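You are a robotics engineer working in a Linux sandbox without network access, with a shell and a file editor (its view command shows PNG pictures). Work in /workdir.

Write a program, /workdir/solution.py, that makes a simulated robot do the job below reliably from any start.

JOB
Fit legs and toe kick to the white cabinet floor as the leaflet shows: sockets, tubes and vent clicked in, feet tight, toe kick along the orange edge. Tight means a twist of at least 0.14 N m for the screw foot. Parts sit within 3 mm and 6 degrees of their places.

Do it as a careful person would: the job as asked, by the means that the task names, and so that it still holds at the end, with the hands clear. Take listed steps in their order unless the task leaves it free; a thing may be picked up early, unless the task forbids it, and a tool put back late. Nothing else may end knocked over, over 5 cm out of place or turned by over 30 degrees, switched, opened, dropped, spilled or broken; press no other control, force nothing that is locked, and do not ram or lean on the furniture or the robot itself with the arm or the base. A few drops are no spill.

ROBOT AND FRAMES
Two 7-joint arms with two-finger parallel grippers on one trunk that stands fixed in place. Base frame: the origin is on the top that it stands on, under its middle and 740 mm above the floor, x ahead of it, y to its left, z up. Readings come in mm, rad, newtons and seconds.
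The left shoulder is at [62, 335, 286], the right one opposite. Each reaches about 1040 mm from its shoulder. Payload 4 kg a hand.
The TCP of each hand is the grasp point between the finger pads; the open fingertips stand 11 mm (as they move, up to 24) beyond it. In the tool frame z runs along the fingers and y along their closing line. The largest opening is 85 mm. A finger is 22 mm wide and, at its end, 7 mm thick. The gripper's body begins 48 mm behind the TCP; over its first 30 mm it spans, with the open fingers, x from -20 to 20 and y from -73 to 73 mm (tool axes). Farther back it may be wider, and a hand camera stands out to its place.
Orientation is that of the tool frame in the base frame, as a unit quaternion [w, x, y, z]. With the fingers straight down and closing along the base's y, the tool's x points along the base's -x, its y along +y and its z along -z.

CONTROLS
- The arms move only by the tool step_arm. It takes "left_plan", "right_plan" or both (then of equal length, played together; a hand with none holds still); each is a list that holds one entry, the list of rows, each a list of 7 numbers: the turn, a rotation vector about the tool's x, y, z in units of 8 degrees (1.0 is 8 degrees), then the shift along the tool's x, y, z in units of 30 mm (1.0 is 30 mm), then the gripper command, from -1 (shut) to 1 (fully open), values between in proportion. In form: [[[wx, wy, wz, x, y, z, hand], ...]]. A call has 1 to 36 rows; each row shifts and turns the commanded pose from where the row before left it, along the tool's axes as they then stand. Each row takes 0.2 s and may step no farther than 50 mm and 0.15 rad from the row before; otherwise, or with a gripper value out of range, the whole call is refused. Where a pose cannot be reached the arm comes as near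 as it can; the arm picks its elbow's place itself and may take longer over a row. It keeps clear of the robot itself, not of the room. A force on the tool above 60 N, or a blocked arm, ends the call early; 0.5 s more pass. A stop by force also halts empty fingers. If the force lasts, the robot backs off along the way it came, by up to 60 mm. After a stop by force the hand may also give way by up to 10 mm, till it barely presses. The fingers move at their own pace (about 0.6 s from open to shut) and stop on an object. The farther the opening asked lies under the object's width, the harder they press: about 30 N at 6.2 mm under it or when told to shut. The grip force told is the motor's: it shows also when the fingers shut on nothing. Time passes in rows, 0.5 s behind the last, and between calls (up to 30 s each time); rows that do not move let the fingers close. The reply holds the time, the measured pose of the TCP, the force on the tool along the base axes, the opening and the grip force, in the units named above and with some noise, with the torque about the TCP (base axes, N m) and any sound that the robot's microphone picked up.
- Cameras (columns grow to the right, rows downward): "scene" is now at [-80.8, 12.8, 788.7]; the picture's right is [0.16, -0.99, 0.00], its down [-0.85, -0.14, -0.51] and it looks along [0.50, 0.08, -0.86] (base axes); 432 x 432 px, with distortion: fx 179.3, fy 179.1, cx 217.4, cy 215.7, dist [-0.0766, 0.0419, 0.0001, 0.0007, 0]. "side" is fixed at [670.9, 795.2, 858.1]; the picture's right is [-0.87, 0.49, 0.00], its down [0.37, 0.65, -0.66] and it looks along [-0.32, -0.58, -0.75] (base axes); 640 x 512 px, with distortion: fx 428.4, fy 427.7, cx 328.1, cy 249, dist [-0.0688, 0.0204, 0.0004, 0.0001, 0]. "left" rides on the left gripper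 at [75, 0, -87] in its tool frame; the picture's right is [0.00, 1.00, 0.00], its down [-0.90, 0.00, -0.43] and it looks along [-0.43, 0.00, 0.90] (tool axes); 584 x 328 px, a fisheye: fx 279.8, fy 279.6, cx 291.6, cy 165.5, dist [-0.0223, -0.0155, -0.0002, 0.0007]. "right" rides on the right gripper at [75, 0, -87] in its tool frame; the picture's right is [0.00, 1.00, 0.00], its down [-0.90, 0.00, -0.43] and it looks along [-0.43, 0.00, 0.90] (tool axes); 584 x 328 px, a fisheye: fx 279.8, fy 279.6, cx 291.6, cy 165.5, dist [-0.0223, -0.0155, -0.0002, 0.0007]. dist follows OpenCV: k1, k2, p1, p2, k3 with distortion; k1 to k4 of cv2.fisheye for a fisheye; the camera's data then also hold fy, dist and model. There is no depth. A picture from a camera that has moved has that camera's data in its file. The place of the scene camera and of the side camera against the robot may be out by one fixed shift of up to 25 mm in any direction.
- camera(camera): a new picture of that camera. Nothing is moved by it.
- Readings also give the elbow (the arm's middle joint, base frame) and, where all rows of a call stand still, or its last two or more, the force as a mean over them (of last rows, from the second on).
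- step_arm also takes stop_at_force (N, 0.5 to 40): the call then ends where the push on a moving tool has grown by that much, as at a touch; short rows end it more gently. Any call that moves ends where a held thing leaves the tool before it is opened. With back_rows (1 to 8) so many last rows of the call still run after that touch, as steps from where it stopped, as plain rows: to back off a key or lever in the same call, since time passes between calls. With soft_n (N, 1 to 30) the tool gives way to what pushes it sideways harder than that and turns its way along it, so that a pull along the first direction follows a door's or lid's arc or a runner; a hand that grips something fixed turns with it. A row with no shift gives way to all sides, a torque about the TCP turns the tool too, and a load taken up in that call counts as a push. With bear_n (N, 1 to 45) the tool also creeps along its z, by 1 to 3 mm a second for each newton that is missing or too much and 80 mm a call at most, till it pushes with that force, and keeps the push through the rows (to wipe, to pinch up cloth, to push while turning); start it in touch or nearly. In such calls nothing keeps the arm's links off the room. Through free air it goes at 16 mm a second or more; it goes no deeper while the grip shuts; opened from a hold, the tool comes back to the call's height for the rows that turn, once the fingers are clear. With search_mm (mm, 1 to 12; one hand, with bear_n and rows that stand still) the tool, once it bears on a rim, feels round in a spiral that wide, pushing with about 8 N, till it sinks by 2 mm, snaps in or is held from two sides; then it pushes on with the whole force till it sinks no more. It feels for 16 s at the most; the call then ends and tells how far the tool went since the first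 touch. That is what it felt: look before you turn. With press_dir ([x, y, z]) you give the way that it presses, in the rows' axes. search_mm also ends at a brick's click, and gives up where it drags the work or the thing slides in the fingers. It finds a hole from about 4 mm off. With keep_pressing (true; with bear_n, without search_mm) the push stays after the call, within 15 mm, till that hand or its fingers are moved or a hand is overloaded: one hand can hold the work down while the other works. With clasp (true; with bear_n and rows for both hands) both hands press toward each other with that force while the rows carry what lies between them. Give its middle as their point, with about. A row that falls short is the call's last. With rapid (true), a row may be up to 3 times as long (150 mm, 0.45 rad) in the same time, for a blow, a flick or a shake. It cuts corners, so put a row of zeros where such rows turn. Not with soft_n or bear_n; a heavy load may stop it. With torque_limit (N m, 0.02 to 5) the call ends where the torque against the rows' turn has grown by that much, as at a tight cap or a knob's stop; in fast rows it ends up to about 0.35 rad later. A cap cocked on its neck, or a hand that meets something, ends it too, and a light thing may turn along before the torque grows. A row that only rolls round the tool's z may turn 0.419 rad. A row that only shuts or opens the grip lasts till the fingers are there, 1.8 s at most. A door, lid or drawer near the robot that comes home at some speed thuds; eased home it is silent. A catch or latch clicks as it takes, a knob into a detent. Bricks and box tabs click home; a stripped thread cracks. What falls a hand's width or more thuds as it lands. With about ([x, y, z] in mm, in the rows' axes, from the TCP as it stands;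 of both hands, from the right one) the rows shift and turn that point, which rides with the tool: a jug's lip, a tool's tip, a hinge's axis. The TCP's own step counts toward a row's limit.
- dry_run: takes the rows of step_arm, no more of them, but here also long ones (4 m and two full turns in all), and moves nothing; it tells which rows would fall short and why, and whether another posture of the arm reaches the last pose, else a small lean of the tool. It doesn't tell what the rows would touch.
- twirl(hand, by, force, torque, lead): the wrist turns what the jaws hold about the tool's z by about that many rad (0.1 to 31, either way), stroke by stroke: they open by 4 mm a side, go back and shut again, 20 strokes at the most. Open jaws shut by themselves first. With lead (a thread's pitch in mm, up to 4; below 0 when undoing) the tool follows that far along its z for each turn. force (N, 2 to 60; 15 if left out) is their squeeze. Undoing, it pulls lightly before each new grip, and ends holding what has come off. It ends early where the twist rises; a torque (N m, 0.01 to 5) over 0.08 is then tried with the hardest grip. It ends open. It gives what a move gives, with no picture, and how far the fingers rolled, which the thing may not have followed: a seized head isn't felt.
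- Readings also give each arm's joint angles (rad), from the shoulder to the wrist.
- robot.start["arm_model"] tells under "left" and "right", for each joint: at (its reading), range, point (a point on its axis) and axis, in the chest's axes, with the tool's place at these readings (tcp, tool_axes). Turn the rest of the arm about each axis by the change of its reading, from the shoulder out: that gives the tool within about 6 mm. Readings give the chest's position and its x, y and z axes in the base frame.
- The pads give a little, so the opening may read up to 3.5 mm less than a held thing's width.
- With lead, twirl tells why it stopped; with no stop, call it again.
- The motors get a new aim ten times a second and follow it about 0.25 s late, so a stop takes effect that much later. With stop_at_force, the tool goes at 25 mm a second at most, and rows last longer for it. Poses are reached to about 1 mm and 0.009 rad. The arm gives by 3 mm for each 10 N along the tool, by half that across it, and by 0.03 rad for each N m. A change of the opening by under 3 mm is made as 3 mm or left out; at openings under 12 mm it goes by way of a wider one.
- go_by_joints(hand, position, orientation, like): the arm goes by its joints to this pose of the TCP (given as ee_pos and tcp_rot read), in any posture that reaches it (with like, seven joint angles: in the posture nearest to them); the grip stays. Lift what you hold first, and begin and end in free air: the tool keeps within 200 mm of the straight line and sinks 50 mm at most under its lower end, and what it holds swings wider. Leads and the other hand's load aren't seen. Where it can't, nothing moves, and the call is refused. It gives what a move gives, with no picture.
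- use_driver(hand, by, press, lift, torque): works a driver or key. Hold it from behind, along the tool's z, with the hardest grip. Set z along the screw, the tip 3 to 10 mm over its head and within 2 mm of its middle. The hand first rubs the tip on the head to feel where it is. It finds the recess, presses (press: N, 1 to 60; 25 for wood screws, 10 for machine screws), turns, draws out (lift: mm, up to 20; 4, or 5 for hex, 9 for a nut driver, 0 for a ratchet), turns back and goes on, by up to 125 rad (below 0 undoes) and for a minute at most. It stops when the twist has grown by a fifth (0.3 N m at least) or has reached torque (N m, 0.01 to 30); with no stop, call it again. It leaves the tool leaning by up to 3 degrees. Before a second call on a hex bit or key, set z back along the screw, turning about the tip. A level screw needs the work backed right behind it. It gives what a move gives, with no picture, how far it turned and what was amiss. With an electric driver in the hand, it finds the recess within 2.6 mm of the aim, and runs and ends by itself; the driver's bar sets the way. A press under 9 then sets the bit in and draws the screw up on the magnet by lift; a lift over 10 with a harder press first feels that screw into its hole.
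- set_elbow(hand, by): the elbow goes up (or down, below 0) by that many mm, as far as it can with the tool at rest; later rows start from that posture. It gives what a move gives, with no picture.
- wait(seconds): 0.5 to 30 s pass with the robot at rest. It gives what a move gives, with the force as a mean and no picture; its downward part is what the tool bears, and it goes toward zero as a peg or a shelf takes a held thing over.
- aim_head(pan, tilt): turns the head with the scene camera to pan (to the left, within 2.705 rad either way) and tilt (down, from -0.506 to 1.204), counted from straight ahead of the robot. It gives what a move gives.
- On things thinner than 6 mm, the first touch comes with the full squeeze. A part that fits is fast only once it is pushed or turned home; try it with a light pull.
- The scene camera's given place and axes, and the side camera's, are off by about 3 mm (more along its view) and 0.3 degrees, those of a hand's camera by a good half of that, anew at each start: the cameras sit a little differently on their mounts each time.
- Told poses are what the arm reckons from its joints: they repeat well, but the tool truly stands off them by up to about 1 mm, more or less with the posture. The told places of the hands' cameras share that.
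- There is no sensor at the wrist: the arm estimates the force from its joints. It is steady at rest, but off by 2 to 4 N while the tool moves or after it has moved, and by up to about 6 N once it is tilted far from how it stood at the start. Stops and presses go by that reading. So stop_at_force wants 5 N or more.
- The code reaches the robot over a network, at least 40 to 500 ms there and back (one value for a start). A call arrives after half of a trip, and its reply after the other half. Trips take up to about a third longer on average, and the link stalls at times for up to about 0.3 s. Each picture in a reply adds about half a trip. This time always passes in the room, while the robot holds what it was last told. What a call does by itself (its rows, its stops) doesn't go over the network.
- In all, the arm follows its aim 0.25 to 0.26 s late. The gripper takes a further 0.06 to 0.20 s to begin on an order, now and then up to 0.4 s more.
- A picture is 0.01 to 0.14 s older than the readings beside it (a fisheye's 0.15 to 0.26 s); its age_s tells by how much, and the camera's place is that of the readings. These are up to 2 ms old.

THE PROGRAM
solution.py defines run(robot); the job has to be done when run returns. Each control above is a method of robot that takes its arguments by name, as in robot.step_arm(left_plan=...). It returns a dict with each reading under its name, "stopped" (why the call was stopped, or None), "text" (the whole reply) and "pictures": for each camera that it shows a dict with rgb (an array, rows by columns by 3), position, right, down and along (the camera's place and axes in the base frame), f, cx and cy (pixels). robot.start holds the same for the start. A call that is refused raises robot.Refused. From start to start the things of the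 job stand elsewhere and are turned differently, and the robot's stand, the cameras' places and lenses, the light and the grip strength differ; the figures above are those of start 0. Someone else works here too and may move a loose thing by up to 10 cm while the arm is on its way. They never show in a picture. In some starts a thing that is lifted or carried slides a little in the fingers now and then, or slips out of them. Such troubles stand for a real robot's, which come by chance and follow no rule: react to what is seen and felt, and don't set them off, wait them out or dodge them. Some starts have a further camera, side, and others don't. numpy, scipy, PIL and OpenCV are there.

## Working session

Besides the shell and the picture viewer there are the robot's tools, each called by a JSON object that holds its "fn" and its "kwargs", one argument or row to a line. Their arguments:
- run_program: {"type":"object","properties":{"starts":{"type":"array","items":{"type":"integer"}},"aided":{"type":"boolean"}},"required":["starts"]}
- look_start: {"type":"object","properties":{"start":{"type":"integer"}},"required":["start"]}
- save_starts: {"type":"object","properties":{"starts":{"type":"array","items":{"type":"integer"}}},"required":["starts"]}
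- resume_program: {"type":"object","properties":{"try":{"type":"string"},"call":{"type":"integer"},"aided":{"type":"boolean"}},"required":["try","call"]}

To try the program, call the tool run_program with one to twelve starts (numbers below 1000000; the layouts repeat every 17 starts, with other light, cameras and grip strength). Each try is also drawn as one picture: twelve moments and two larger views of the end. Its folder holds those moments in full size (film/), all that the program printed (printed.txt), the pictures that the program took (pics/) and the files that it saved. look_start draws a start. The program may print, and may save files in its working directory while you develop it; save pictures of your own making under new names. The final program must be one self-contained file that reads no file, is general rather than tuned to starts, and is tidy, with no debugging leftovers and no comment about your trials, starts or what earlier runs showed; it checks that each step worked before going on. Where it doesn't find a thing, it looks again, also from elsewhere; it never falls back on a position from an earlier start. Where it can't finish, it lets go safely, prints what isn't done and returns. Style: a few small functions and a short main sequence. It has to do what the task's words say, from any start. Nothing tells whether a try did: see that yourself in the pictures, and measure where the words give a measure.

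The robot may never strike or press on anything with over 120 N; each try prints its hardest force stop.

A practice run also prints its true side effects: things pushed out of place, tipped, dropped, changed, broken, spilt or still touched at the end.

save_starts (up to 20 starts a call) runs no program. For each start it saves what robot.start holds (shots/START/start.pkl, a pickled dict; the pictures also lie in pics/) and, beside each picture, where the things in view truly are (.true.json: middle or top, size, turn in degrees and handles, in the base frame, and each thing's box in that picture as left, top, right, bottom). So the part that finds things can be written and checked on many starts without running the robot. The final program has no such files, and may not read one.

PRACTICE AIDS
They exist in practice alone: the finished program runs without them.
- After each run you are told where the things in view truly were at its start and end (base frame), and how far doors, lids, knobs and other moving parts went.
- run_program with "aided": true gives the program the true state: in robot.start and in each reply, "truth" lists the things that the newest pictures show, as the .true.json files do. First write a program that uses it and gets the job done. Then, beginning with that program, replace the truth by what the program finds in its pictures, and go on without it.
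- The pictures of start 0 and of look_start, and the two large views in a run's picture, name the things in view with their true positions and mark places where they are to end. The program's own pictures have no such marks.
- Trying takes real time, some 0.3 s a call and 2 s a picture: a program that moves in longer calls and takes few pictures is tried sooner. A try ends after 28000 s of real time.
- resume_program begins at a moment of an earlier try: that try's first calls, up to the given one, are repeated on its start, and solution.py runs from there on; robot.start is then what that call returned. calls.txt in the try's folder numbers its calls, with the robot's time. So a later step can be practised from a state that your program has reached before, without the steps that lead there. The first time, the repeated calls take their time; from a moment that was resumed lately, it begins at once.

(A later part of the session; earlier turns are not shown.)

```bash
cd /workdir && cat src/a_geom.py src/b_parts.py src/c_arm.py
```

```text
"""Fit sockets, clips, tubes, feet, toe kick and vent to the cabinet floor.

Lengths are in mm, poses are 4x4 matrices in the base frame, and angles given to frame() are in degrees.
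"""
from collections import namedtuple
from contextlib import suppress
from copy import copy
from dataclasses import dataclass, field
from functools import cached_property, lru_cache, partial
from itertools import product

import cv2
import numpy as np
from numpy.linalg import inv, norm
from scipy.spatial.transform import Rotation

HANDS = ("left", "right")


class Trouble(Exception):
    """A step did not work out, and may be tried again."""


class Refusal(Trouble):
    """The robot would not take a call."""


class Defeat(Exception):
    """The job cannot be finished."""


MISHAPS = Trouble, ValueError, cv2.error    # the last two come of a view that shows too little


# ---------------------------------------------------------------- frames

def frame(x=0.0, y=0.0, z=0.0, yaw=0.0, pitch=0.0, roll=0.0):
    pose = np.eye(4)
    pose[:3, :3] = Rotation.from_euler("ZYX", [yaw, pitch, roll], degrees=True).as_matrix()
    pose[:3, 3] = x, y, z
    return pose


def apply(pose, points):
    """Carry points (n, 3) by one pose or by a stack of poses."""
    return points @ pose[..., :3, :3].swapaxes(-1, -2) + pose[..., None, :3, 3]


def shifted(pose, x=0.0, y=0.0, z=0.0):
    moved = pose.copy()
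    moved[..., :3, 3] += x, y, z
    return moved


def turn_of(pose):
    return Rotation.from_matrix(pose[..., :3, :3]).as_rotvec()


def unit(vectors):
    return vectors / np.maximum(norm(vectors, axis=-1, keepdims=True), 1e-9)


def lattice(*axes):
    return np.stack(np.meshgrid(*axes, indexing="ij"), -1)


# ---------------------------------------------------------------- solids

HOLLOW, DARK, LIGHT, METAL, WHITE, ROBOT = range(1, 7)


class Box(namedtuple("Box", "low high shade")):
    def edges(self, spacing, eye=None):
        """Points along the edges, and the edges' directions."""
        points, ways = [], []
        for axis in range(3):
            ticks = [[a, b] for a, b in zip(self.low, self.high)]
            count = int(np.ceil((self.high[axis] - self.low[axis]) / spacing))
            ticks[axis] = np.linspace(*ticks[axis], 2 * count + 1)[1::2]
            points.append(lattice(*ticks).reshape(-1, 3))
            ways.append(np.tile(np.eye(3)[axis], (4 * count, 1)))
        return np.vstack(points), np.vstack(ways)

    def skin(self, spacing):
        ticks = [np.linspace(a, b, int(np.ceil((b - a) / spacing)) + 1) for a, b in zip(self.low, self.high)]
        points = lattice(*ticks).reshape(-1, 3)
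        return points[((points == self.low) | (points == self.high)).any(1)]

    def moved(self, pose):
        """The box at a pose that keeps its faces square to the axes."""
        return Box(*np.sort(apply(pose, np.array([self.low, self.high])), axis=0), self.shade)

    def entry(self, eye, rays):
        """How far each ray goes before it meets the box."""
        a, b = (self.low - eye) / rays, (self.high - eye) / rays
        near, far = np.minimum(a, b).max(-1), np.maximum(a, b).min(-1)
        return np.where((near < far) & (far > 0), near, np.inf)


class Round(namedtuple("Round", "radius bore low high shade x y", defaults=(0.0, 0.0))):
    """A cylinder along z; hollow if the radius of its bore is above zero."""

    def edges(self, spacing, eye=None):
        """Points along the rims and the two outlines seen from the eye, and their directions."""
        points, ways = [], []
        for radius, z in product({self.radius, self.bore} - {0}, (self.low, self.high)):
            angles = np.linspace(0, 2 * np.pi, max(12, int(2 * np.pi * radius / spacing)), endpoint=False)
            points.append(np.c_[radius * np.cos(angles), radius * np.sin(angles), 0 * angles + z])
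            ways.append(np.c_[-np.sin(angles), np.cos(angles), 0 * angles])
        if eye is not None:
            x, y = eye[0] - self.x, eye[1] - self.y
            half = np.arccos(min(1.0, self.radius / (np.hypot(x, y) + 1e-9)))
            heights = np.arange(self.low + spacing / 2, self.high, spacing)
            for angle in np.arctan2(y, x) + np.array([-half, half]):
                points.append(lattice([self.radius * np.cos(angle)], [self.radius * np.sin(angle)], heights)[0, 0])
                ways.append(np.tile([0.0, 0.0, 1.0], (len(heights), 1)))
        return np.vstack(points) + [self.x, self.y, 0], np.vstack(ways)

    def skin(self, spacing):
        angles = np.linspace(0, 2 * np.pi, 4 * int(np.ceil(1.6 * self.radius / spacing)), endpoint=False)
        heights = np.linspace(self.low, self.high, int(np.ceil((self.high - self.low) / spacing)) + 1)
        angles, heights = lattice(angles, heights).reshape(-1, 2).T
        return np.c_[self.x + self.radius * np.cos(angles), self.y + self.radius * np.sin(angles), heights]

    def moved(self, pose):
        """The cylinder at a pose that keeps it upright."""
        x, y, z = apply(pose, np.array([[self.x, self.y, 0]]))[0]
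        return self._replace(low=self.low + z, high=self.high + z, x=x, y=y)

    def entry(self, eye, rays):
        """How far each ray goes before it meets the cylinder."""
        offset, flat = eye[:2] - (self.x, self.y), rays[..., :2]
        square = (flat ** 2).sum(-1)
        middle = -(flat @ offset) / square
        miss = offset @ offset - middle ** 2 * square
        outer, inner = (np.sqrt(np.maximum(r * r - miss, 0) / square) for r in (self.radius, self.bore))
        a, b = (self.low - eye[2]) / rays[..., 2], (self.high - eye[2]) / rays[..., 2]
        near, far = np.maximum(np.minimum(a, b), middle - outer), np.minimum(np.maximum(a, b), middle + outer)
        near = np.where(abs(near - middle) < inner, middle + inner, near)
        return np.where((near < far) & (far > 0), near, np.inf)


def box(xs, ys, zs, shade):
    return Box(*np.sort(np.array([xs, ys, zs], float)).T, shade)


# ---------------------------------------------------------------- the gripper

def tip_reach(width):
    """How far the fingertips stand beyond the TCP at this opening."""
    return 24 - 13 * (min(width, 85) / 85) ** 2.7


def finger_solids(width):
    tip, half = tip_reach(width), width / 2
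    solids = []
    for side in (-1, 1):
        solids += [box((-11, 11), (side * half, side * (half + 7.5)), (tip - 38, tip), ROBOT),
                   box((-13, 13), (side * (half + 5), side * (half + 15)), (tip - 50, tip - 18), ROBOT),
                   box((-19, 19), (side * half, side * (half + 31)), (-50, tip - 42), ROBOT)]
    return solids


def body_solids(width):
    """The links behind the fingers, which fold in as these close, and the housing with the camera."""
    half = min(73, width / 2 + 48)
    return [box((-20, 20), (-half, half), (-100, -48), ROBOT), box((-20, 20), (-73, 73), (-100, width / 4 - 69), ROBOT),
            box((-58, 66), (-40, 40), (-125, -79), ROBOT), box((64, 101), (-28, 28), (-118, -80), ROBOT),
            box((-46, 82), (-46, 46), (-185, -125), ROBOT)]


def grown(solid, margin):
    return Box(solid.low - margin, solid.high + margin, solid.shade)


@lru_cache(None)
def gripper_points(width, margin=0.0):
    """Points on the gripper in the tool frame; the body always has some room round it."""
    fingers = [grown(solid, margin).skin(6 if i % 3 == 0 else 14) for i, solid in enumerate(finger_solids(width))]
    return np.vstack(fingers + [grown(solid, 5 + margin).skin(24) for solid in body_solids(width)])


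# ---------------------------------------------------------------- the parts

USUAL, RARE, SHAKY = range(3)


@dataclass(eq=False)
class Kind:
    """A sort of part, drawn as it stands when fitted, with z up and its lowest point at z = 0."""
    name: str
    solids: list
    leans: list                                 # (pitch, roll, rarity) of each way that it can rest
    symmetry: int = 1                           # equal looks in a full turn about z; 0 for a round part
    pinches: list = field(default_factory=list)

    @cached_property
    def points(self):
        return np.vstack([solid.skin(5) for solid in self.solids])

    @cached_property
    def middle(self):
        return (self.points.min(0) + self.points.max(0)) / 2

    @cached_property
    def radius(self):
        return norm(self.points - self.middle, axis=1).max()

    @cached_property
    def rests(self):
        """Its resting poses on the plane z = 0, with its middle over the origin."""
        rests = [frame(pitch=pitch, roll=roll) @ frame(*-self.middle) for pitch, roll, _ in self.leans]
        return [shifted(rest, z=-apply(rest, self.points)[:, 2].min()) for rest in rests]

    def yaws(self, rest, step):
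        """The headings that look different in this resting pose."""
        if abs(rest[2, 2]) < 0.99:
            return np.arange(0, 360, step)
        return np.arange(0, 360 / self.symmetry, step) if self.symmetry else [0]

    @cached_property
    def grasps(self):
        """Tool poses in the part's frame, with the width and cost of each; only the part's looks tell them apart."""
        found = []
        for (origin, width, cost), tilt, side in product(self.pinches, range(-180, 180, 15), (0, 180)):
            if not self.symmetry and (side or tilt and abs(origin[2, 1]) > 0.99):
                continue
            solids = finger_solids(width + 1.5) + body_solids(width)
            for depth in (9, 6.5, 4, 1.5):
                pose = origin @ frame(yaw=side) @ frame(pitch=tilt) @ frame(z=depth - tip_reach(width))
                points = apply(inv(pose), self.points)
                if not any(((points > s.low - [1, 0, 1]) & (points < s.high + [1, 0, 1])).all(1).any() for s in solids):
                    found.append((pose, width, cost + (9 - depth) / 12))
        return tuple(map(np.array, zip(*found)))

    def cast(self, eye, rays):
        """The depth and shade that rays from the eye meet, all in the part's frame."""
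        depths = np.array([solid.entry(eye, rays + 1e-9) for solid in self.solids])
        depth = depths.min(0)
        return depth, np.where(depth < np.inf, np.array([solid.shade for solid in self.solids])[depths.argmin(0)], 0)


@dataclass(eq=False)
class Thing:
    kind: Kind
    pose: np.ndarray
    sure: int = 0           # 1 if it was set down here, 2 if it has been looked at from several sides
    belief: float = 0.0     # for the vent: how much speaks for its being the way up that the pose has it
    drags: int = 0

    @property
    def middle(self):
        return apply(self.pose, self.kind.middle[None])[0]

    @property
    def points(self):
        return apply(self.pose, self.kind.points)


Pinch = namedtuple("Pinch", "pose width cost")      # origin between the pads, y along their closing line; cost of its use


def pinch(z, width, cost=0.0, y=0.0, yaw=0.0, roll=0.0):
    return Pinch(frame(0, y, z, yaw) @ frame(pitch=180) @ frame(roll=roll), width, cost)


SIGNS = list(product((-1, 1), repeat=2))
LEGS = [(59.0 * x, 125.0 * y) for x, y in SIGNS]    # the cabinet floor's x runs from its orange edge to its back
PEGS = [(13.5 * x, 13.5 * y) for x, y in SIGNS]
PANEL_TOP = 18.0

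PANEL = Kind("cabinet floor", [box((-113, 113), (-180, 180), (0, PANEL_TOP), WHITE)]
             + [Round(3.7, 0, 17, PANEL_TOP + 0.01, HOLLOW, x + a, y + b) for x, y in LEGS for a, b in PEGS],
             [(0, 0, USUAL)], 2)
PANEL_FACE = box((-113, 113), (-180, 180), (PANEL_TOP, PANEL_TOP), WHITE).skin(30)
SOCKET = Kind("socket", [Round(24.9, 0, 11, 19.5, DARK), Round(21.2, 17.3, 19.5, 37, DARK),
                         Round(17.3, 0, 19.5, 36.9, HOLLOW)] + [Round(3.1, 0, 0, 11, DARK, *peg) for peg in PEGS],
              [(0, 0, USUAL), (102, 0, RARE), (53, 0, SHAKY), (180, 0, RARE)], 0,
              [pinch(30, 42), pinch(15.5, 49, 2)])
CLIP = Kind("clip", [Round(29.3, 25, 0, 13.8, LIGHT), box((28.6, 31.4), (-13, 13), (0, 28), LIGHT),
                     box((31.4, 45.5), (-13, 13), (0, 3.7), LIGHT), box((45.5, 48.3), (-13, 13), (0, 22), LIGHT),
                     box((47.2, 50.4), (-13, 13), (22, 28), LIGHT)],
            [(0, 0, USUAL), (194, 0, RARE), (84.5, 0, RARE), (20, 90, SHAKY), (20, -90, SHAKY)], 1,
            [pinch(9, 58.5, abs(yaw) / 150, yaw=yaw) for yaw in range(-45, 46, 15)])
TUBE = Kind("tube", [Round(15.4, 0, 0, 63, DARK), Round(15.7, 11.5, 63, 75, LIGHT), Round(11.5, 0, 63, 74.9, HOLLOW)],
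            [(0, 0, USUAL), (90, 0, USUAL), (180, 0, RARE)], 0,
            [pinch(46, 31), pinch(58, 31, 0.3), pinch(68, 31, 0.8), pinch(30, 31, 0.5), pinch(9, 31, 1.2),
             pinch(37.5, 75, 0.5, roll=90)])
FOOT = Kind("foot", [Round(9.2, 0, 0, 32, DARK), Round(25.3, 0, 32, 42.5, DARK), Round(19.3, 0, 42.5, 43.4, LIGHT)],
            [(0, 0, USUAL), (63, 0, RARE), (90, 0, SHAKY), (180, 0, RARE)], 0,
            [pinch(37.5, 50.5), pinch(14, 18.4, 0.5)])
BOARD = Kind("toe kick", [box((-6, 6), (-175, 175), (0, 50), DARK)]
             + [box((-6, 6), (54.5 * y, 175 * y), (50, 88), DARK) for y in (-1, 1)], [(0, 0, USUAL)], 2,
             [pinch(38, 12, yaw=90)])
VENT = Kind("vent", [box((-6, 6), (-54.5, 54.5), (0, 38), METAL)]
            + [box((6.5 * x, 9.5 * x), (48 * y, 60.5 * y), (0, 38), METAL) for x, y in SIGNS],
            [(0, 0, USUAL), (90, 0, USUAL), (0, 90, RARE), (180, 0, RARE)], 2,
            [pinch(22, 12, abs(y) / 30, y, 90) for y in (-30, 0, 30)]
            + [pinch(19, 38, 0.3, y, 90, 90) for y in (-30, 0, 30)])

VENT_CORE = Kind("vent without its chamfers", VENT.solids[:1] + [
    Box(lip.low + [0, 0, 3.2], lip.high - [0, 0, 3.2], METAL) for lip in VENT.solids[1:]], [])
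# The ends of lines on a lip of the vent, and whether there is an edge with (1) or without (-1) a chamfer at its foot.
CHAMFER_LINES = [((8.2, 60.5, 0.3), (7.1, 60.5, 2.2), 1), ((8.3, 55, 0), (8.3, 60, 0), 1), ((6.5, 55, 3.2), (6.5, 60, 3.2), 1),
                 ((6.5, 60.5, 0.3), (6.5, 60.5, 2.2), -1), ((6.5, 55, 0), (6.5, 60, 0), -1)]

# ---------------------------------------------------------------- the arms

class Arm:
    """Kinematics of one arm. Its joints turn about z, y, z, y, z, y, z when it stands straight up."""

    def __init__(self, start, hand):
        model = start["arm_model"][hand]
        chest, tool = frame(*start["chest position"]), frame(*model["tcp"])
        chest[:3, :3] = np.transpose(start["chest axes"])
        tool[:3, :3] = Rotation.from_matrix(np.transpose(model["tool_axes"])).as_matrix()
        self.hand, self.limits, self.at = hand, np.array(model["range"]), np.array(model["at"])
        self.tool, self.points = chest @ tool, apply(chest, np.array(model["point"]))
        self.axes = unit(np.array(model["axis"]) @ chest[:3, :3].T)
        self.tool, self.points, self.axes = self.forward(np.zeros(7))
        self.at = np.zeros(7)
        self.shoulder = self.points[1]

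    def forward(self, angles):
        """Tool pose, joint places and joint axes for one posture or a stack of them."""
        vectors = (angles - self.at)[..., None] * self.axes
        turns = Rotation.from_rotvec(vectors.reshape(-1, 3)).as_matrix().reshape(*angles.shape, 3, 3)
        pose = np.zeros(angles.shape[:-1] + (4, 4)) + np.eye(4)
        points, axes = [], []
        for i in range(7):
            points.append(pose[..., :3, :3] @ self.points[i] + pose[..., :3, 3])
            axes.append(pose[..., :3, :3] @ self.axes[i])
            pose[..., :3, :3] = pose[..., :3, :3] @ turns[..., i, :, :]
            pose[..., :3, 3] = points[-1] - pose[..., :3, :3] @ self.points[i]
        return pose @ self.tool, np.stack(points, -2), np.stack(axes, -2)

    def follow(self, goals, angles, rounds=6):
        """Postures near the given ones that reach the goals, and which of them are good."""
        for _ in range(rounds):
            poses, points, axes = self.forward(angles)
            error = np.c_[(goals - poses)[:, :3, 3] / 300, turn_of(goals @ inv(poses))]
            jacobian = np.concatenate([np.cross(axes, poses[:, None, :3, 3] - points) / 300, axes], -1)
            square = jacobian.swapaxes(1, 2) @ jacobian + 2e-4 * np.eye(6)
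            angles = angles + np.clip(jacobian @ np.linalg.solve(square, error[..., None]), -0.4, 0.4)[..., 0]
        within = (angles > self.limits[:, 0] + 0.06) & (angles < self.limits[:, 1] - 0.06)
        return angles, within.all(1) & (abs(error).max(1) < 0.004) & (angles[:, 3] > 0.3)

    def reach(self, goals, swivel=0.0):
        """Elbow-up postures for the goals with the third joint at about swivel, and which are good."""
        upper, fore = norm(self.points[3] - self.shoulder), norm(self.points[5] - self.points[3])
        wrist = goals[:, :3, 3] - norm(self.tool[:3, 3] - self.points[5]) * goals[:, :3, 2] - self.shoulder
        bend = np.arccos(np.clip(((wrist ** 2).sum(1) - upper ** 2 - fore ** 2) / (2 * upper * fore), -1, 1))
        ahead, aside = fore * np.sin(bend) * np.cos(swivel), fore * np.sin(bend) * np.sin(swivel)
        out = np.sqrt(np.maximum(wrist[:, 0] ** 2 + wrist[:, 1] ** 2 - aside ** 2, 1))
        pan = np.arctan2(wrist[:, 1], wrist[:, 0]) - np.arctan2(aside, out)
        lean = np.arctan2(out, wrist[:, 2]) - np.arctan2(ahead, upper + fore * np.cos(bend))
        signs = np.sign(self.axes[:, 1:].sum(1))
        angles = np.c_[pan, lean, swivel + 0 * pan, bend, np.zeros((len(goals), 3))]
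        straight = self.forward(angles * signs)[0][:, :3, :3] @ self.tool[:3, :3].T
        rest = straight.swapaxes(1, 2) @ goals[:, :3, :3] @ self.tool[:3, :3].T
        flip = np.where(rest[:, 0, 2] < -0.3 * abs(rest[:, 1, 2]), -1, 1)
        angles[:, 4] = np.arctan2(flip * rest[:, 1, 2], flip * rest[:, 0, 2])
        angles[:, 5] = flip * np.arccos(np.clip(rest[:, 2, 2], -1, 1))
        angles[:, 6] = np.arctan2(flip * rest[:, 2, 1], -flip * rest[:, 2, 0])
        return self.follow(goals, (angles * signs + np.pi) % (2 * np.pi) - np.pi, 4)

    def spine(self, angles):
        """Points along the middle of the links, from above the shoulder to the gripper's body."""
        poses, joints, _ = self.forward(angles)
        knots = [joints[..., 1, :], joints[..., 3, :], joints[..., 5, :], poses[..., :3, 3]]
        shares = ((0.45, 0.6, 0.8, 1.0), (0.2, 0.4, 0.6, 0.8, 1.0), (0.2, 0.4, 0.6, 0.8))
        return np.stack([a + share * (b - a) for a, b, some in zip(knots, knots[1:], shares) for share in some], -2)

    def skeleton(self, angles):
        """The spine of one posture, from the shoulder on."""
        spine = self.spine(angles)
        return np.vstack([self.shoulder, (self.shoulder + spine[0]) / 2, spine])


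class Relief:
    """Heights of everything on the table, on a grid."""

    CELL, CORNER, SHAPE = 2.0, np.array([-240.0, -900.0]), (560, 900)

    def __init__(self, heights, things):
        self.heights = heights.copy()
        for thing in things:
            for solid in thing.kind.solids:
                points = apply(thing.pose, solid.skin(8))
                cells = np.round((points[:, :2] - self.CORNER) / self.CELL).astype(np.int32)[:, ::-1]
                layer = cv2.fillConvexPoly(np.zeros_like(heights), cv2.convexHull(cells), points[:, 2].max())
                self.heights = np.maximum(self.heights, layer)
        self.heights = cv2.dilate(self.heights, np.ones((3, 3)))

    @classmethod
    def cells(cls):
        return cls.CORNER + cls.CELL * lattice(*map(np.arange, cls.SHAPE))

    def height(self, points):
        cells = np.clip(np.round((points[..., :2] - self.CORNER) / self.CELL), 0, np.array(self.SHAPE) - 1).astype(int)
        return self.heights[cells[..., 0], cells[..., 1]]

    def room_under(self, points):
        return points[..., 2] - self.height(points)

    def clearance(self, poses, points):
        """For each pose, the least height of the points above what lies under them."""
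        chunks = (apply(poses[i:i + 500], points) for i in range(0, len(poses), 500))
        return np.concatenate([np.zeros(0)] + [self.room_under(chunk).min(-1) for chunk in chunks])


class Robot:
    """The robot's controls, with the newest readings kept at hand."""

    def __init__(self, controls):
        self.controls, self.reading = controls, controls.start
        self.arms = {hand: Arm(controls.start, hand) for hand in HANDS}
        self.opening = {hand: 85.0 for hand in HANDS}
        self.clicks = 0

    def call(self, control, **arguments):
        """Run a control and return why it was stopped, or None."""
        try:
            reply = getattr(self.controls, control)(**arguments)
        except self.controls.Refused as refusal:
            raise Refusal(f"{control} was refused: {refusal}") from refusal
        self.reading = {**self.reading, **reply}
        self.clicks += any(word in str(reply.get("heard")) for word in ("snap", "click"))
        return reply["stopped"]

    def pose(self, hand):
        pose = frame(*self.reading[hand + "_ee_pos"])
        pose[:3, :3] = Rotation.from_quat(np.roll(self.reading[hand + "_tcp_rot"], -1)).as_matrix()
        return pose

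    def angles(self, hand):
        return np.array(self.reading[hand + "_joint angles"])

    def skeleton(self, hand):
        return self.arms[hand].skeleton(self.angles(hand))

    def width(self, hand):
        return self.reading[hand + "_width"]

    def force(self, hand):
        return np.array(self.reading[hand + "_ft_force"])

    def rows(self, hand, steps, **options):
        plan = [[*map(float, step), self.opening[hand] / 42.5 - 1] for step in steps]
        return self.call("step_arm", **{hand + "_plan": [plan]}, **options)

    def move(self, hand, goal, stride=25.0, **options):
        """Take the tool straight to the goal, by at most stride a row."""
        change = inv(self.pose(hand)) @ goal
        turn, shift = turn_of(change), change[:3, 3]
        count = int(np.clip(np.ceil(max(norm(shift) / stride, norm(turn) / 0.12)), 1, 36))
        shifts = Rotation.from_rotvec(np.outer(np.arange(count) / count, -turn)).apply(shift / count)
        return self.rows(hand, [(*np.degrees(turn / count) / 8, *step / 30) for step in shifts], **options)

    def reach(self, hand, goal, stride, force):
        """Move to the goal unless the tool touches something with this force on the way; returns whether it has."""
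        before = self.force(hand)
        if self.move(hand, goal, stride, stop_at_force=force):
            return True
        short = norm((self.pose(hand) - goal)[:3, 3]) > 6
        if short and norm(self.force(hand) - before) < 0.6 * force:
            raise Trouble("the arm fell short")
        return short

    def nudge(self, hand, x=0.0, y=0.0, z=0.0, stride=25.0, **options):
        return self.move(hand, shifted(self.pose(hand), x, y, z), stride, **options)

    def press(self, hand, force, slide=(0, 0), **options):
        """Bear straight down with this force for a while, sliding sideways by so much."""
        axes, count = self.pose(hand)[:3, :3], min(8 + int(norm(slide) / 3), 36)
        step = np.r_[0, 0, 0, slide @ axes[:2] / count / 30]
        return self.rows(hand, [step] * count, bear_n=force, press_dir=(-axes[2]).tolist(), **options)

    def grip(self, hand, opening):
        self.opening[hand] = float(np.clip(opening, 0, 85))
        self.rows(hand, np.zeros((2, 6)))

    def swing(self, hand, angles):
        """Go to a posture by the joints, in pieces that keep the tool near a straight line."""
        postures = np.linspace(self.angles(hand), angles, 21)
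        poses = self.arms[hand].forward(postures)[0]
        places = poses[:, :3, 3]
        bow = norm(places - np.linspace(places[0], places[-1], 21), axis=1).max()
        if bow < 150 and places[:, 2].min() > min(places[0, 2], places[-1, 2]) - 30:
            quaternion = np.roll(Rotation.from_matrix(poses[-1, :3, :3]).as_quat(), 1)
            try:
                return self.call("go_by_joints", hand=hand, position=places[-1].tolist(),
                                 orientation=quaternion.tolist(), like=angles.tolist())
            except Refusal:
                if abs(postures[-1] - postures[0]).max() < 0.5:
                    return self.move(hand, poses[-1])
        return self.swing(hand, postures[10]) or self.swing(hand, angles)


def other(hand):
    return HANDS[hand == "left"]


def link_rooms(arm, postures, relief, neighbour):
    """For each posture, the room that each bit of the links has to spare from the relief and from both arms."""
    spine = arm.spine(postures)
    hull = spine[:, :-2, None] + 56 * np.array([[1, 0, 0], [-1, 0, 0], [0, 1, 0], [0, -1, 0], [0, 0, -1]])
    apart = norm(spine[:, :, None] - neighbour, axis=-1).min(2)
    folded = norm(spine[:, -5:] - arm.shoulder, axis=-1)
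    return np.hstack([relief.room_under(hull).reshape(len(postures), -1), apart - 150, folded - 148])


def link_room(arm, postures, relief, neighbour):
    return link_rooms(arm, postures, relief, neighbour).min(1)


class Paths:
    """Ways for an arm between two postures on which the gripper and its load, the cloud, pass freely."""

    def __init__(self, arm, start, goal, relief, cloud, neighbour):
        self.arm, self.ends, self.relief, self.cloud, self.neighbour = arm, np.array([start, goal]), relief, cloud, neighbour
        self.least = [np.minimum(room, room.min(1, keepdims=True).clip(-20)) - 1 for room in self.rooms(self.ends)]

    def rooms(self, postures):
        """The room to spare at each point of the cloud, and at each bit of the links."""
        return (self.relief.room_under(apply(self.arm.forward(postures)[0], self.cloud)) - 20,
                link_rooms(self.arm, postures, self.relief, self.neighbour))

    def free(self, a, b):
        """Whether the straight way is free; near an end that lacks room itself, as much may be lacking."""
        postures = np.linspace(a, b, int(abs(b - a).max() / 0.02) + 2)
        away = abs(postures[:, None] - self.ends).max(-1, keepdims=True)
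        return all((room >= (least + away * np.maximum(gain, -1.5 * least)).min(1).clip(None, 0)).all()
                   for room, least, gain in zip(self.rooms(postures), self.least, (100, 40)))

    def exits(self, end):
        """Routes that begin at this end: none at all, and straight up."""
        goals = np.array([shifted(self.arm.forward(end)[0], z=z) for z in (50, 110, 200, 320)])
        postures, good = self.arm.follow(goals, np.tile(end, (len(goals), 1)), 10)
        return [[end]] + [[end, posture] for posture in postures[good] if self.free(end, posture)]

    def shortened(self, route):
        last = next(i for i in range(len(route) - 1, 0, -1) if i == 1 or self.free(route[0], route[i]))
        return [route[last]] + (self.shortened(route[last:]) if last < len(route) - 1 else [])

    def shortest(self):
        """The postures to go through, or None. Routes are grown at random from both ends till some meet."""
        if self.free(*self.ends):
            return [self.ends[1]]
        trees, random = [self.exits(end) for end in self.ends], np.random.default_rng(0)
        pairs, low, high = list(product(*trees)), *(self.arm.limits + [0.1, -0.1]).T
        for spread in np.linspace(0.3, 1.2, 25):
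            pairs.sort(key=lambda pair: (norm(np.diff(pair[0] + pair[1][::-1], axis=0), axis=1) + 0.4).sum())
            for ahead, behind in pairs:
                if self.free(ahead[-1], behind[-1]):
                    return self.shortened(ahead + behind[::-1])
            pairs = []
            for side in 40 * [0, 1]:
                aim = self.ends[0] + random.uniform() * (self.ends[1] - self.ends[0])
                aim = np.clip(aim + spread * random.normal(size=7) * [0.6, 0.6, 0.5, 0.5, 0.5, 0.6, 1], low, high)
                route = min(trees[side], key=lambda near: norm(near[-1] - aim))
                via = route[-1] + (aim - route[-1]) * min(1, random.uniform(0.2, 1.2) / norm(aim - route[-1]))
                if self.free(route[-1], via):
                    trees[side].append(route + [via])
                    nearest = min(trees[1 - side], key=lambda far: norm(far[-1] - via))
                    pairs += [(route + [via], far)[::1 - 2 * side] for far in (nearest, *trees[1 - side][:3])]
        return None
```

```bash
cd /workdir && cat src/d_vision.py src/e_find.py
```

```text
# ---------------------------------------------------------------- seeing

MAST = [box((-132, 66), (-34, 34), (70, 108), ROBOT), Round(46, 0, 0, 75, ROBOT)] + [
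    box((-40 - 0.235 * z, 20 - 0.235 * z), (-28, 28), (108 + z, 148 + z), ROBOT) for z in range(0, 400, 40)]


LEVELS = {0: (1, 1), HOLLOW: (0.15, 0.15), DARK: (0.15, 0.5), LIGHT: (0.7, 2.0), METAL: (0.25, 0.55), WHITE: (1.5, 2.4)}  # side, top


def ramp(values, zero, one):
    return np.clip((values - zero) / (one - zero), 0, 1)


def robot_clouds(robot):
    """Clouds of points, each round a convex piece of the robot."""
    clouds = [solid.skin(20) for solid in MAST]
    ball = 56 * unit(box((-1, 1), (-1, 1), (-1, 1), ROBOT).skin(1))
    for hand, arm in robot.arms.items():
        clouds += [apply(robot.pose(hand), cloud) for cloud in finger_clouds(robot.width(hand))]
        clouds.append(Round(50, 0, 0, arm.shoulder[2] + 55, ROBOT, *arm.points[0, :2]).skin(30))
        spine = robot.skeleton(hand)[:-3]
        clouds += [np.vstack([a + ball, b + ball]) for a, b in zip(spine, spine[1:])]
    return clouds


def finger_clouds(width):
    clouds = [solid.skin(8) for solid in finger_solids(width)]
    for i, side in ((2, -1), (5, 1)):
        clouds[i] = np.vstack([clouds[i] - [0, 0, 7], box((-18, 18), (20 * side, 72 * side), (-90, -66), ROBOT).skin(8)])
    return clouds + [box((-36, 36), (-40, 40), (-100, -82), ROBOT).skin(8)]


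class View:
    """A picture from a hand's fisheye camera."""

    def __init__(self, picture, hand, hidden, panel=None):
        """hidden: clouds of points, each round a convex piece of the robot."""
        self.hand, self.picture, self.hidden = hand, picture, hidden
        self.scene = []     # known things that may hide the one looked for, or stand behind it
        self.pose = frame(*picture["position"])
        self.pose[:3, :3] = np.transpose([picture["right"], picture["down"], picture["along"]])
        self.pose[:3, :3] = Rotation.from_matrix(self.pose[:3, :3]).as_matrix()
        red, green, blue = cv2.split(picture["rgb"].astype(np.float32))
        tint = green - (red + blue) / 2
        table = (tint > 0.12 * green) & (green > np.maximum(blue, 40))
        level, cast = (np.median(green[table]), np.median(tint[table])) if table.sum() > 2000 else (100.0, 20.0)
        self.level, self.tint, self.warmth = green / level, tint / cast, (red - blue) / level
        self.lay_panel(panel)

    @property
    def eye(self):
        return self.pose[:3, 3]

    def project(self, points):
        x, y, z = np.moveaxis((points - self.eye) @ self.pose[:3, :3], -1, 0)
        radius = np.hypot(x, y) + 1e-9
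        angle = np.minimum(np.arctan2(radius, z), 1.45)
        scale = angle * np.polyval([*self.picture["dist"][::-1], 1], angle ** 2) / radius
        lens = self.picture
        return np.stack([lens["f"] * x * scale + lens["cx"], lens["fy"] * y * scale + lens["cy"]], -1)

    def covered(self, clouds):
        mask = np.zeros(self.level.shape, np.uint8)
        for cloud in clouds:
            ahead = cloud[unit(cloud - self.eye) @ self.pose[:3, 2] > 0.15]
            if len(ahead) > 2:
                cv2.fillConvexPoly(mask, cv2.convexHull(np.round(self.project(ahead)).astype(np.int32)), 1)
        return mask

    @cached_property
    def free(self):
        """1 where the picture shows the room, 0 at its rim and where the robot is in the way."""
        rows, columns = np.indices(self.level.shape)
        inside = np.hypot(columns - self.picture["cx"], rows - self.picture["cy"]) < 0.96 * self.picture["f"]
        return (inside & (cv2.dilate(self.covered(self.hidden), np.ones((5, 5))) == 0)).astype(np.float32)

    def hide(self, cloud):
        self.free *= cv2.dilate(self.covered([cloud]), np.ones((7, 7))) == 0

    def close_up(self):
        """The same view for what the hand holds, which only its own fingers can hide."""
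        view = copy(self)
        view.hidden = [cloud for cloud in self.hidden if norm(cloud.mean(0) - self.eye) < 150]
        for name in ("free", "classes"):
            vars(view).pop(name, None)
        return view

    def lay_panel(self, panel):
        """Note where the cabinet floor's top lies in the picture."""
        self.on_panel = self.covered([] if panel is None else [apply(panel, PANEL_FACE)]).astype(np.float32)
        vars(self).pop("classes", None)

    @cached_property
    def classes(self):
        """How far each pixel is ground (table or cabinet floor), dark or light, and whether it counts."""
        ground = ramp(self.tint / np.maximum(self.level, 0.05), 0.35, 0.65) * ramp(self.level, 0.28, 0.45)
        seen = self.on_panel * self.free > 0
        if seen.sum() > 500:
            ground = np.maximum(ground, seen * ramp(self.level / np.percentile(self.level[seen], 70), 0.8, 0.9))
        rest = (1 - ground) * ramp(abs(self.warmth) / np.maximum(self.level, 0.6), 0.3, 0.16)
        light = ramp(self.level, 0.65, 0.95)
        classes = np.dstack([ground, rest * (1 - light), rest * light, np.ones_like(light)])
        return (classes * self.free[..., None]).astype(np.float32)


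def sample(image, pixels):
    return cv2.remap(image, pixels.astype(np.float32), None, cv2.INTER_LINEAR)


def cast(things, eye, rays):
    """The depth and shade that rays from the eye meet among these things."""
    depths, shades = np.full(rays.shape[:-1], np.inf), np.zeros(rays.shape[:-1], int)
    for thing in things:
        sight = thing.middle - eye
        near = sight @ sight - (rays @ sight) ** 2 < (thing.kind.radius + 1) ** 2
        if near.any():
            depth, shade = thing.kind.cast(apply(inv(thing.pose), eye[None])[0], rays[near] @ thing.pose[:3, :3])
            depths[near], shades[near] = np.minimum(depth, depths[near]), np.where(depth < depths[near], shade, shades[near])
    return depths, shades


def expected_level(view, kind, pose, points):
    """How bright the view should be in line with these points of the part's frame; the table is 1."""
    spots = apply(pose, points + np.array([[0, 0, 0], [0.013, 0.007, 0], [0, 0.005, 0.011], [-0.004, 0.012, -0.006]])[:, None])
    rays = unit(spots - view.eye)
    depths, shades = cast([Thing(kind, pose), *view.scene], view.eye, rays)
    hits = rays * np.minimum(depths, 1e4)[..., None]
    normals = np.linalg.svd((hits - hits.mean(0)).swapaxes(0, 1))[2][:, 2]
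    upward = ramp(-np.sign((normals * rays[0]).sum(1)) * normals[:, 2], 0.1, 0.9)
    side, top = np.transpose([LEVELS[shade] for shade in shades[0]])
    on_panel = (kind.name != PANEL.name) * sample(view.on_panel, view.project(spots[:1]))[0]
    top = np.minimum(top, 2.4 - 1.1 * on_panel)     # before the cabinet floor even a light part looks dim
    return np.where(shades[0], side + upward * (top - side), 1 + 1.3 * on_panel)


def unseen(view, thing):
    """The share of the thing's dark faces in whose place the view shows bare ground, and that of it which others hide."""
    across = np.linalg.svd((thing.middle - view.eye)[None])[2][1:]
    points = thing.middle + thing.kind.radius * lattice(*2 * [np.linspace(-1.1, 1.1, 70)]) @ across
    (depths, shades), (others, _) = (cast(things, view.eye, unit(points - view.eye)) for things in ([thing], view.scene))
    ground, _, _, seen = sample(view.classes, view.project(points))[np.isin(shades, (HOLLOW, DARK))].sum(0)
    return ground / (seen + 20), (others < depths)[shades > 0].mean()


def outline(view, kind, pose):
    """Points of the part at which the view should show an edge, ways across it, and the step in brightness."""
    eye = apply(inv(pose), view.eye[None])[0]
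    spacing = norm(eye - kind.middle) / 70
    points, ways = (np.vstack(some) for some in zip(*(solid.edges(spacing, eye) for solid in kind.solids)))
    across = unit(np.cross(ways, points - eye))
    before, after = (expected_level(view, kind, pose, points + 0.15 * side * across) for side in (-1, 1))
    shown = (abs(np.log(after / before)) > 0.5) & (sample(view.free, view.project(apply(pose, points))[None])[0] > 0.99)
    return points[shown], across[shown], (after - before)[shown]


def edge_profiles(view, kind, place, values, offsets):
    """Edge strength across each point of the outline, and how each value moves those points, in pixels."""
    pose = place(view, values)
    points, across, steps = outline(view, kind, pose)
    if not len(points):
        return np.zeros((0, len(offsets))), np.zeros((0, len(values)))
    pixels = view.project(apply(pose, points))
    normals = unit(view.project(apply(pose, points + 0.1 * across)) - pixels)
    moves = [((view.project(apply(place(view, values + 0.01 * step), points)) - pixels) * normals).sum(1) / 0.01
             for step in np.eye(len(values))]
    normals = normals[:, None]
    line, sideways = pixels[:, None] + offsets[:, None] * normals, normals[..., ::-1] * [1, -1]
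    rise = sum(way * sample(view.level, line + 0.7 * way * normals + side * sideways)
               for way, side in product((-1, 1), (-1, 0, 1))) / 3
    shiny = kind is VENT        # it may mirror anything
    strength = abs(rise) / 1.2 if shiny else np.maximum(rise * np.sign(steps)[:, None], 0) / (abs(steps)[:, None] + 0.15)
    return strength * (sample(view.free, line) > 0.99), np.transpose(moves)


def fit(views, kind, place, spread, start=None):
    """Lay the part's outline on the edges in the views.

    place(view, values) gives its pose; spread tells how far from zero each value may well be.
    Returns the values, the share of the outline that lies on edges, and the values' uncertainty.
    """
    spread = np.array(spread, float)
    values = np.zeros(len(spread)) if start is None else np.array(start, float)
    random = np.random.default_rng(0)
    for stage in range(4):
        span = 6 if stage or start is not None else 40
        offsets = np.arange(-span, span + 0.1, 0.5)
        strength, moves = map(np.vstack, zip(*(edge_profiles(view, kind, place, values, offsets) for view in views)))
        if len(moves) < 12:
            return values, 0.0, spread
        change = np.zeros(len(values))
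        for scale in (1.0, 0.4, 0.15) if span > 6 else ():
            tries = change + scale * spread * random.normal(size=(1500, len(values))) * (np.arange(1500)[:, None] > 0)
            blurred = cv2.GaussianBlur(strength, (0, 1), 1 + 2 * scale)
            columns = np.clip(np.round(2 * (tries @ moves.T + span)).astype(int), 0, len(offsets) - 1)
            merit = (blurred / (blurred + 0.12))[np.arange(len(moves)), columns].mean(1)
            change = tries[np.argmax(merit - 0.008 * ((tries / spread) ** 2).sum(1))]
        for window in (2.0, 1.5, 1.2, 1.0, 1.0, 1.0, 1.0, 1.0):
            nearby = np.exp(-0.5 * ((offsets - (moves @ change)[:, None]) / window) ** 2)
            energy = (nearby * strength ** 2).sum(1) + 1e-9
            found = (nearby * strength ** 2) @ offsets / energy
            trust = energy / (energy + 0.012 * nearby.sum(1)) / (1 + ((found - moves @ change) / (0.5 * window)) ** 2)
            stiffness = moves.T @ (trust[:, None] * moves) + np.diag(spread ** -2.0)
            change = np.linalg.solve(stiffness, moves.T @ (trust * found) - values / spread ** 2)
        values = values + change
    return values, float((trust > 0.3).mean()), np.sqrt(np.diag(inv(stiffness)))


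def fit_resting(views, thing, spread=(3, 3, 5)):
    """The thing's pose slid and turned on its support to suit the views, and how well it then suits them."""
    middle, pose = thing.middle, thing.pose
    turns = len(thing.kind.yaws(pose, 30)) > 1

    def place(view, values):
        return frame(*middle + values[[0, 1, 3]], yaw=values[2] * turns) @ frame(*-middle) @ pose

    values, share, _ = fit(views, thing.kind, place, [*spread, 3 if thing.kind is BOARD and len(views) > 1 else 1e-3])
    return place(None, values), share


def fit_leaning(views, thing):
    """The thing's pose shifted and tipped any way to suit the views, and how well it then suits them."""
    middle, pose = frame(*thing.middle), thing.pose
    for spread in ((5, 5, 6, 8, 12, 12), (2, 2, 2, 4, 4, 4)):
        values, share, _ = fit(views, thing.kind, lambda _, values: middle @ frame(*values) @ inv(middle) @ pose, spread)
        pose = middle @ frame(*values) @ inv(middle) @ pose
    return pose, share


def likely_poses(views, guesses):
    """How a part may lie, going by the guesses, as (merit, thing): resting at any heading, or leaning on something."""
    def judged(guess, pose, share):
        thing = Thing(guess.kind, pose, 2, guess.belief)
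        bare, hidden = np.mean([unseen(view, thing) for view in views], axis=0)
        return share - bare - 0.4 * hidden, thing

    found = []
    for guess in guesses:
        for yaw in guess.kind.yaws(guess.pose, 30):
            turned = Thing(guess.kind, frame(*guess.middle, yaw) @ frame(*-guess.middle) @ guess.pose)
            found.append(judged(guess, *fit_resting(views, turned, (4, 4, 10))))
    for _, guess in sorted(found, key=lambda entry: -entry[0])[:5]:
        for spin in (0, 30, 60) if guess.kind is SOCKET and guess.pose[2, 2] < 0.9 else (0,):
            spun = Thing(guess.kind, guess.pose @ frame(yaw=spin))
            pose, share = fit_leaning(views, spun)
            found += [judged(guess, *fit_resting(views, spun)), judged(guess, pose, share - 0.08)]
    return found


def fit_held(view, kind, tool, hold, spread):
    """The tool's pose in the held part's frame as the view shows it, and how well that suits the view.

    spread: for a level shift, a slide along the tool's x and its z, a turn between the pads and one about the part's axis.
    """
    def place(view, values):
        x, y, along, deep, pitch, yaw = values
        return shifted(tool, x, y) @ frame(along, 0, 18 + deep, pitch=pitch) @ frame(z=-18) @ inv(hold) @ frame(yaw=yaw)

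    values, share, _ = fit([view], kind, place, [spread[0], *spread])
    return inv(place(None, values)) @ tool, share


def peg_turn(view, tool, hold):
    """By how many degrees a held socket must be turned to have its pegs where the view shows them."""
    pose = tool @ inv(hold)
    eye = apply(inv(pose), view.eye[None])[0]
    points = lattice(np.arange(-40, 40, 0.5), np.arange(-40, 40, 0.5), [0.0])[:, :, 0]
    pixels = view.project(apply(pose, points))
    shown = np.isinf(Round(25.6, 0, 10.7, 37, DARK).entry(eye, unit(points - eye))) & (sample(view.free, pixels) > 0.99)
    darkness = ramp(sample(view.level, pixels), 0.6, 0.35) * shown
    usual = cv2.blur(darkness, (41, 41)) / (cv2.blur(1.0 * shown, (41, 41)) + 1e-6)
    evidence = darkness * -np.log(np.clip(usual, 0.2, 1)) - (1 - darkness)      # a dark backdrop says nothing
    shown &= abs(norm(points, axis=-1) - 22) < 9

    def merit(turn):
        back = frame(yaw=-turn)
        spot = apply(back, eye[None])[0]
        return evidence[shown][SOCKET.cast(spot, unit(apply(back, points[shown]) - spot))[1] > 0].sum()

    rough = frame(yaw=-max(range(-44, 46, 2), key=merit)) @ hold
    return np.degrees(turn_of(hold @ inv(fit_held(view, SOCKET, tool, rough, (1, 0.2, 0.2, 0.01, 3))[0]))[2])


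def chamfer_evidence(view, pose):
    """Above zero if the view shows the vent's lead-in chamfers at its foot, as the pose has them; below if at its top."""
    def place(view, values):
        return pose @ frame(z=19) @ frame(*values) @ frame(z=-19)

    pose = place(None, fit([view], VENT, place, (0.5, 4, 1, 0.7, 0.7, 0.7))[0])
    eye, evidence = apply(inv(pose), view.eye[None])[0], 0.0
    for (a, b, sign), side, up in product(CHAMFER_LINES, (-1, 1), (-1, 1)):
        points = (np.linspace(a, b, 6) - VENT.middle) * [side, np.sign(eye[1]), up] + VENT.middle
        pixels = view.project(apply(pose, points))
        shown = VENT_CORE.cast(eye, unit(points - eye))[0] > norm(points - eye, axis=1) - 1
        if shown.all() and sample(view.free, pixels[None]).min() > 0.99:
            way = pixels[-1] - pixels[0]
            across = np.arange(-4, 4.1, 0.5)[:, None] * unit(way)[::-1] * [1, -1]
            profile = np.log(sample(view.level, pixels[:, None] + across).mean(0) + 0.15)
            slope = abs(profile[2:] - profile[:-2])
            peak = max((slope[5:-5] - (slope[2:-8] + slope[8:-2]) / 2).max(), 0)
            evidence += up * sign * (peak / (peak + 0.03) - 0.35) * min(norm(way) / 8, 1)
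    return evidence


def calibrate(views, panel):
    """The cabinet floor's pose, and for each hand the shift and turn that its camera's told pose needs."""
    def correction(hand, values):
        x, y, z, *angles = values[3:].reshape(2, 6)[HANDS.index(hand)]
        return frame(x, y, z, *angles)

    def place(view, values):
        pose = panel @ frame(values[0], values[1], 0, values[2])
        return pose if view is None else view.pose @ inv(correction(view.hand, values)) @ inv(view.pose) @ pose

    values, _, _ = fit(views, PANEL, place, [3, 3, 1] + 2 * [2, 2, 2, 0.25, 0.25, 0.25], np.zeros(15))
    return place(None, values), {hand: correction(hand, values) for hand in HANDS}


# ---------------------------------------------------------------- finding things

PIXEL = 3.0
EVIDENCE = {0: (1, -0.6, -1.5), HOLLOW: (-1, 1, -1), DARK: (-1, 1, -1), LIGHT: (-1, -0.3, 1), METAL: (-1, 0.3, 1),
            WHITE: (-1, -1, 1)}   # what ground, dark and light say for a shade; 0 is the margin round a part


def level_points(cells, z):
    return np.concatenate([cells, (z + 0 * cells[..., 0])[..., None]], -1)


@lru_cache(None)
def stencil(kind, rest, yaw):
    """The part as seen from above: for each layer of height, what each cell says for it."""
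    pose = frame(yaw=yaw) @ kind.rests[rest]
    reach = np.ceil(abs(apply(pose, kind.points)[:, :2]).max(0) / PIXEL) + 4
    cells = level_points(PIXEL * lattice(*(np.arange(-n, n + 1) for n in reach)), 0)
    eye = apply(inv(pose), np.array([[0, 0, 1e5]]))[0]
    depth, shades = kind.cast(eye, unit(apply(inv(pose), cells) - eye))
    heights = np.where(shades, 1e5 - depth, -1).astype(np.float32)
    margin = np.where(cv2.dilate(heights, disc(1)) < 0, cv2.dilate(heights, disc(3)), -1)
    heights = np.where(shades, heights, margin)
    shades[shades == HOLLOW] = DARK if kind is not PANEL else WHITE
    weights = np.zeros(shades.shape + (3,), np.float32)
    for shade in np.unique(shades):
        group = (shades == shade) & (heights >= 0)
        weights[group] = np.array(EVIDENCE[shade]) / group.sum() / len(np.unique(shades))
    layers = 8 * np.round(heights / 8)
    return {z: weights * (layers == z)[..., None] for z in np.unique(layers[heights >= 0])}


def best_views(views, thing, count=3):
    """The views that show the thing largest, from above and with the least in the way."""
    def merit(view):
        sight = view.eye - thing.middle
        shown = sample(view.free, view.project(thing.points[::7])[None]).mean()
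        return shown ** 2 * sight[2] ** 2 / norm(sight) ** 4
    merits = np.array([merit(view) for view in views])
    return [views[i] for i in np.argsort(-merits)[:count] if merits[i] >= 0.15 * merits.max()]


def support_under(panel, points):
    """The height of the table or the cabinet floor under the points."""
    if panel is None:
        return np.zeros(points.shape[:-1])
    return PANEL_TOP * (abs((points[..., :2] - panel[:2, 3]) @ panel[:2, :2]) < (113, 180)).all(-1)


class Search:
    """A search for parts in a stretch of the table, in the views laid over each other at several heights."""

    def __init__(self, views, panel, low, high):
        self.views, self.layers = views, {}
        self.cells = lattice(*(np.arange(a, b, PIXEL) for a, b in zip(low, high)))
        self.support = support_under(panel, self.cells)

    def layer(self, z):
        if z not in self.layers:
            points, total = level_points(self.cells, self.support + z), 1e-4
            for view in self.views:
                distance = norm(view.eye - points, axis=-1)
                weight = ((view.eye[2] - points[..., 2]) / distance) ** 6 * (400 / distance) ** 2
                total = total + weight[..., None] * sample(view.classes, view.project(points))
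            self.layers[z] = (total[..., :3] / (total[..., 3:] + 0.02)).astype(np.float32)
        return self.layers[z]

    def scores(self, kind, rest, yaw):
        total = 0
        for z, weights in stencil(kind, rest, yaw).items():
            rows, columns = np.array(weights.shape[:2]) // 2
            layer = cv2.copyMakeBorder(self.layer(z), rows, rows, columns, columns, cv2.BORDER_CONSTANT)
            total = total + cv2.matchTemplate(layer, weights, cv2.TM_CCORR)
        return total

    def find(self, kind, count, barred=False, doubt=0.0):
        """Likely places of the part as (merit, thing), up to count for each resting pose.

        barred: cells to leave out. doubt: what a rare resting pose loses in merit; None leaves those out.
        """
        size, found = np.ptp(kind.points, axis=0).max(), []
        for rest, (_, _, rarity) in enumerate(kind.leans):
            if rarity != USUAL and doubt is None:
                continue
            yaws = kind.yaws(kind.rests[rest], 5 if size > 100 else 15)
            scores = np.array([self.scores(kind, rest, yaw) for yaw in yaws])
            best = np.where(barred, -1, scores.max(0))
            for _ in range(count):
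                cell = np.unravel_index(best.argmax(), best.shape)
                if best[cell] < 0.12:
                    break
                pose = frame(*self.cells[cell], self.support[cell], yaws[scores[:, cell[0], cell[1]].argmax()])
                thing = Thing(kind, pose @ kind.rests[rest], belief=float(rest == 0))
                views = best_views(self.views, thing)
                for spread in ((5, 5, 2) if size > 200 else (3, 3, 7), (1.5, 1.5, 1.5)):
                    thing.pose, share = fit_resting(views, thing, spread)
                found.append((best[cell] + share - (0 if rarity == USUAL else doubt), thing))
                best[norm(self.cells - self.cells[cell], axis=-1) < 28] = -1
        return sorted(found, key=lambda entry: -entry[0])


def footprint(thing, cells, margin):
    """Which cells of an even grid lie under the thing, or within the margin of it."""
    size = cells[1, 0, 0] - cells[0, 0, 0]
    mask = np.zeros(cells.shape[:2], np.uint8)
    corners = np.round((thing.points[:, :2] - cells[0, 0]) / size).astype(np.int32)
    cv2.fillConvexPoly(mask, cv2.convexHull(corners[:, ::-1].copy()), 1)
    return cv2.dilate(mask, disc(margin / size)) > 0


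def disc(radius):
    return cv2.getStructuringElement(cv2.MORPH_ELLIPSE, (2 * round(radius) + 1,) * 2)


def overlap(a, b):
    """Whether two things cannot both be where they are thought to be."""
    def depth(one, two):
        points = apply(inv(two.pose) @ one.pose, np.vstack([one.kind.middle, one.kind.points]))
        return (np.ptp(two.kind.points, axis=0) / 2 - abs(points - two.kind.middle)).min(1).max()
    return norm(a.middle - b.middle) < 220 and max(depth(a, b), depth(b, a)) > 7


def alike(a, b):
    return a.kind is b.kind and norm(a.middle - b.middle) < 8 and abs(a.pose[2, 2] - b.pose[2, 2]) < 0.2


def orange_side_first(views, panel):
    """The cabinet floor's pose, turned so that the orange edge lies toward its -x."""
    def orange(x):
        edge = apply(panel, lattice([x - 2, x, x + 2], np.arange(-70, 71, 10), [9, PANEL_TOP]).reshape(1, -1, 3))
        return sum((sample(view.warmth * view.free, view.project(edge)) > 0.8).sum() for view in views)
    return panel if orange(-113) >= orange(113) else panel @ frame(yaw=180)


def bare_cells(views, panel):
    """Which cells of the relief some view shows as bare table or cabinet floor."""
    cells = Relief.cells()
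    points = level_points(cells, support_under(panel, cells) + 2)
    bare = np.zeros(Relief.SHAPE, bool)
    for view in views:
        steep = unit(view.eye - points)[..., 2] > 0.6
        bare |= steep & (sample(view.classes[..., 0].copy(), view.project(points)) > 0.6)
    return bare


def table_and_leaflet(bare):
    """The cells of the table, and those under the leaflet: the one wide thing on it that is not the cabinet floor."""
    def filled(mask):
        count, labels, stats, _ = cv2.connectedComponentsWithStats(mask)
        if count < 2:
            return mask > 0
        largest = cv2.findNonZero((labels == 1 + stats[1:, cv2.CC_STAT_AREA].argmax()).astype(np.uint8))
        return cv2.fillConvexPoly(np.zeros_like(mask), cv2.convexHull(largest), 1) > 0

    table = filled(cv2.morphologyEx(bare.astype(np.uint8), cv2.MORPH_OPEN, disc(3)))
    hidden = (table & ~bare).astype(np.uint8)
    return table, filled(cv2.morphologyEx(hidden, cv2.MORPH_OPEN, np.ones((45, 130), np.uint8)))
```

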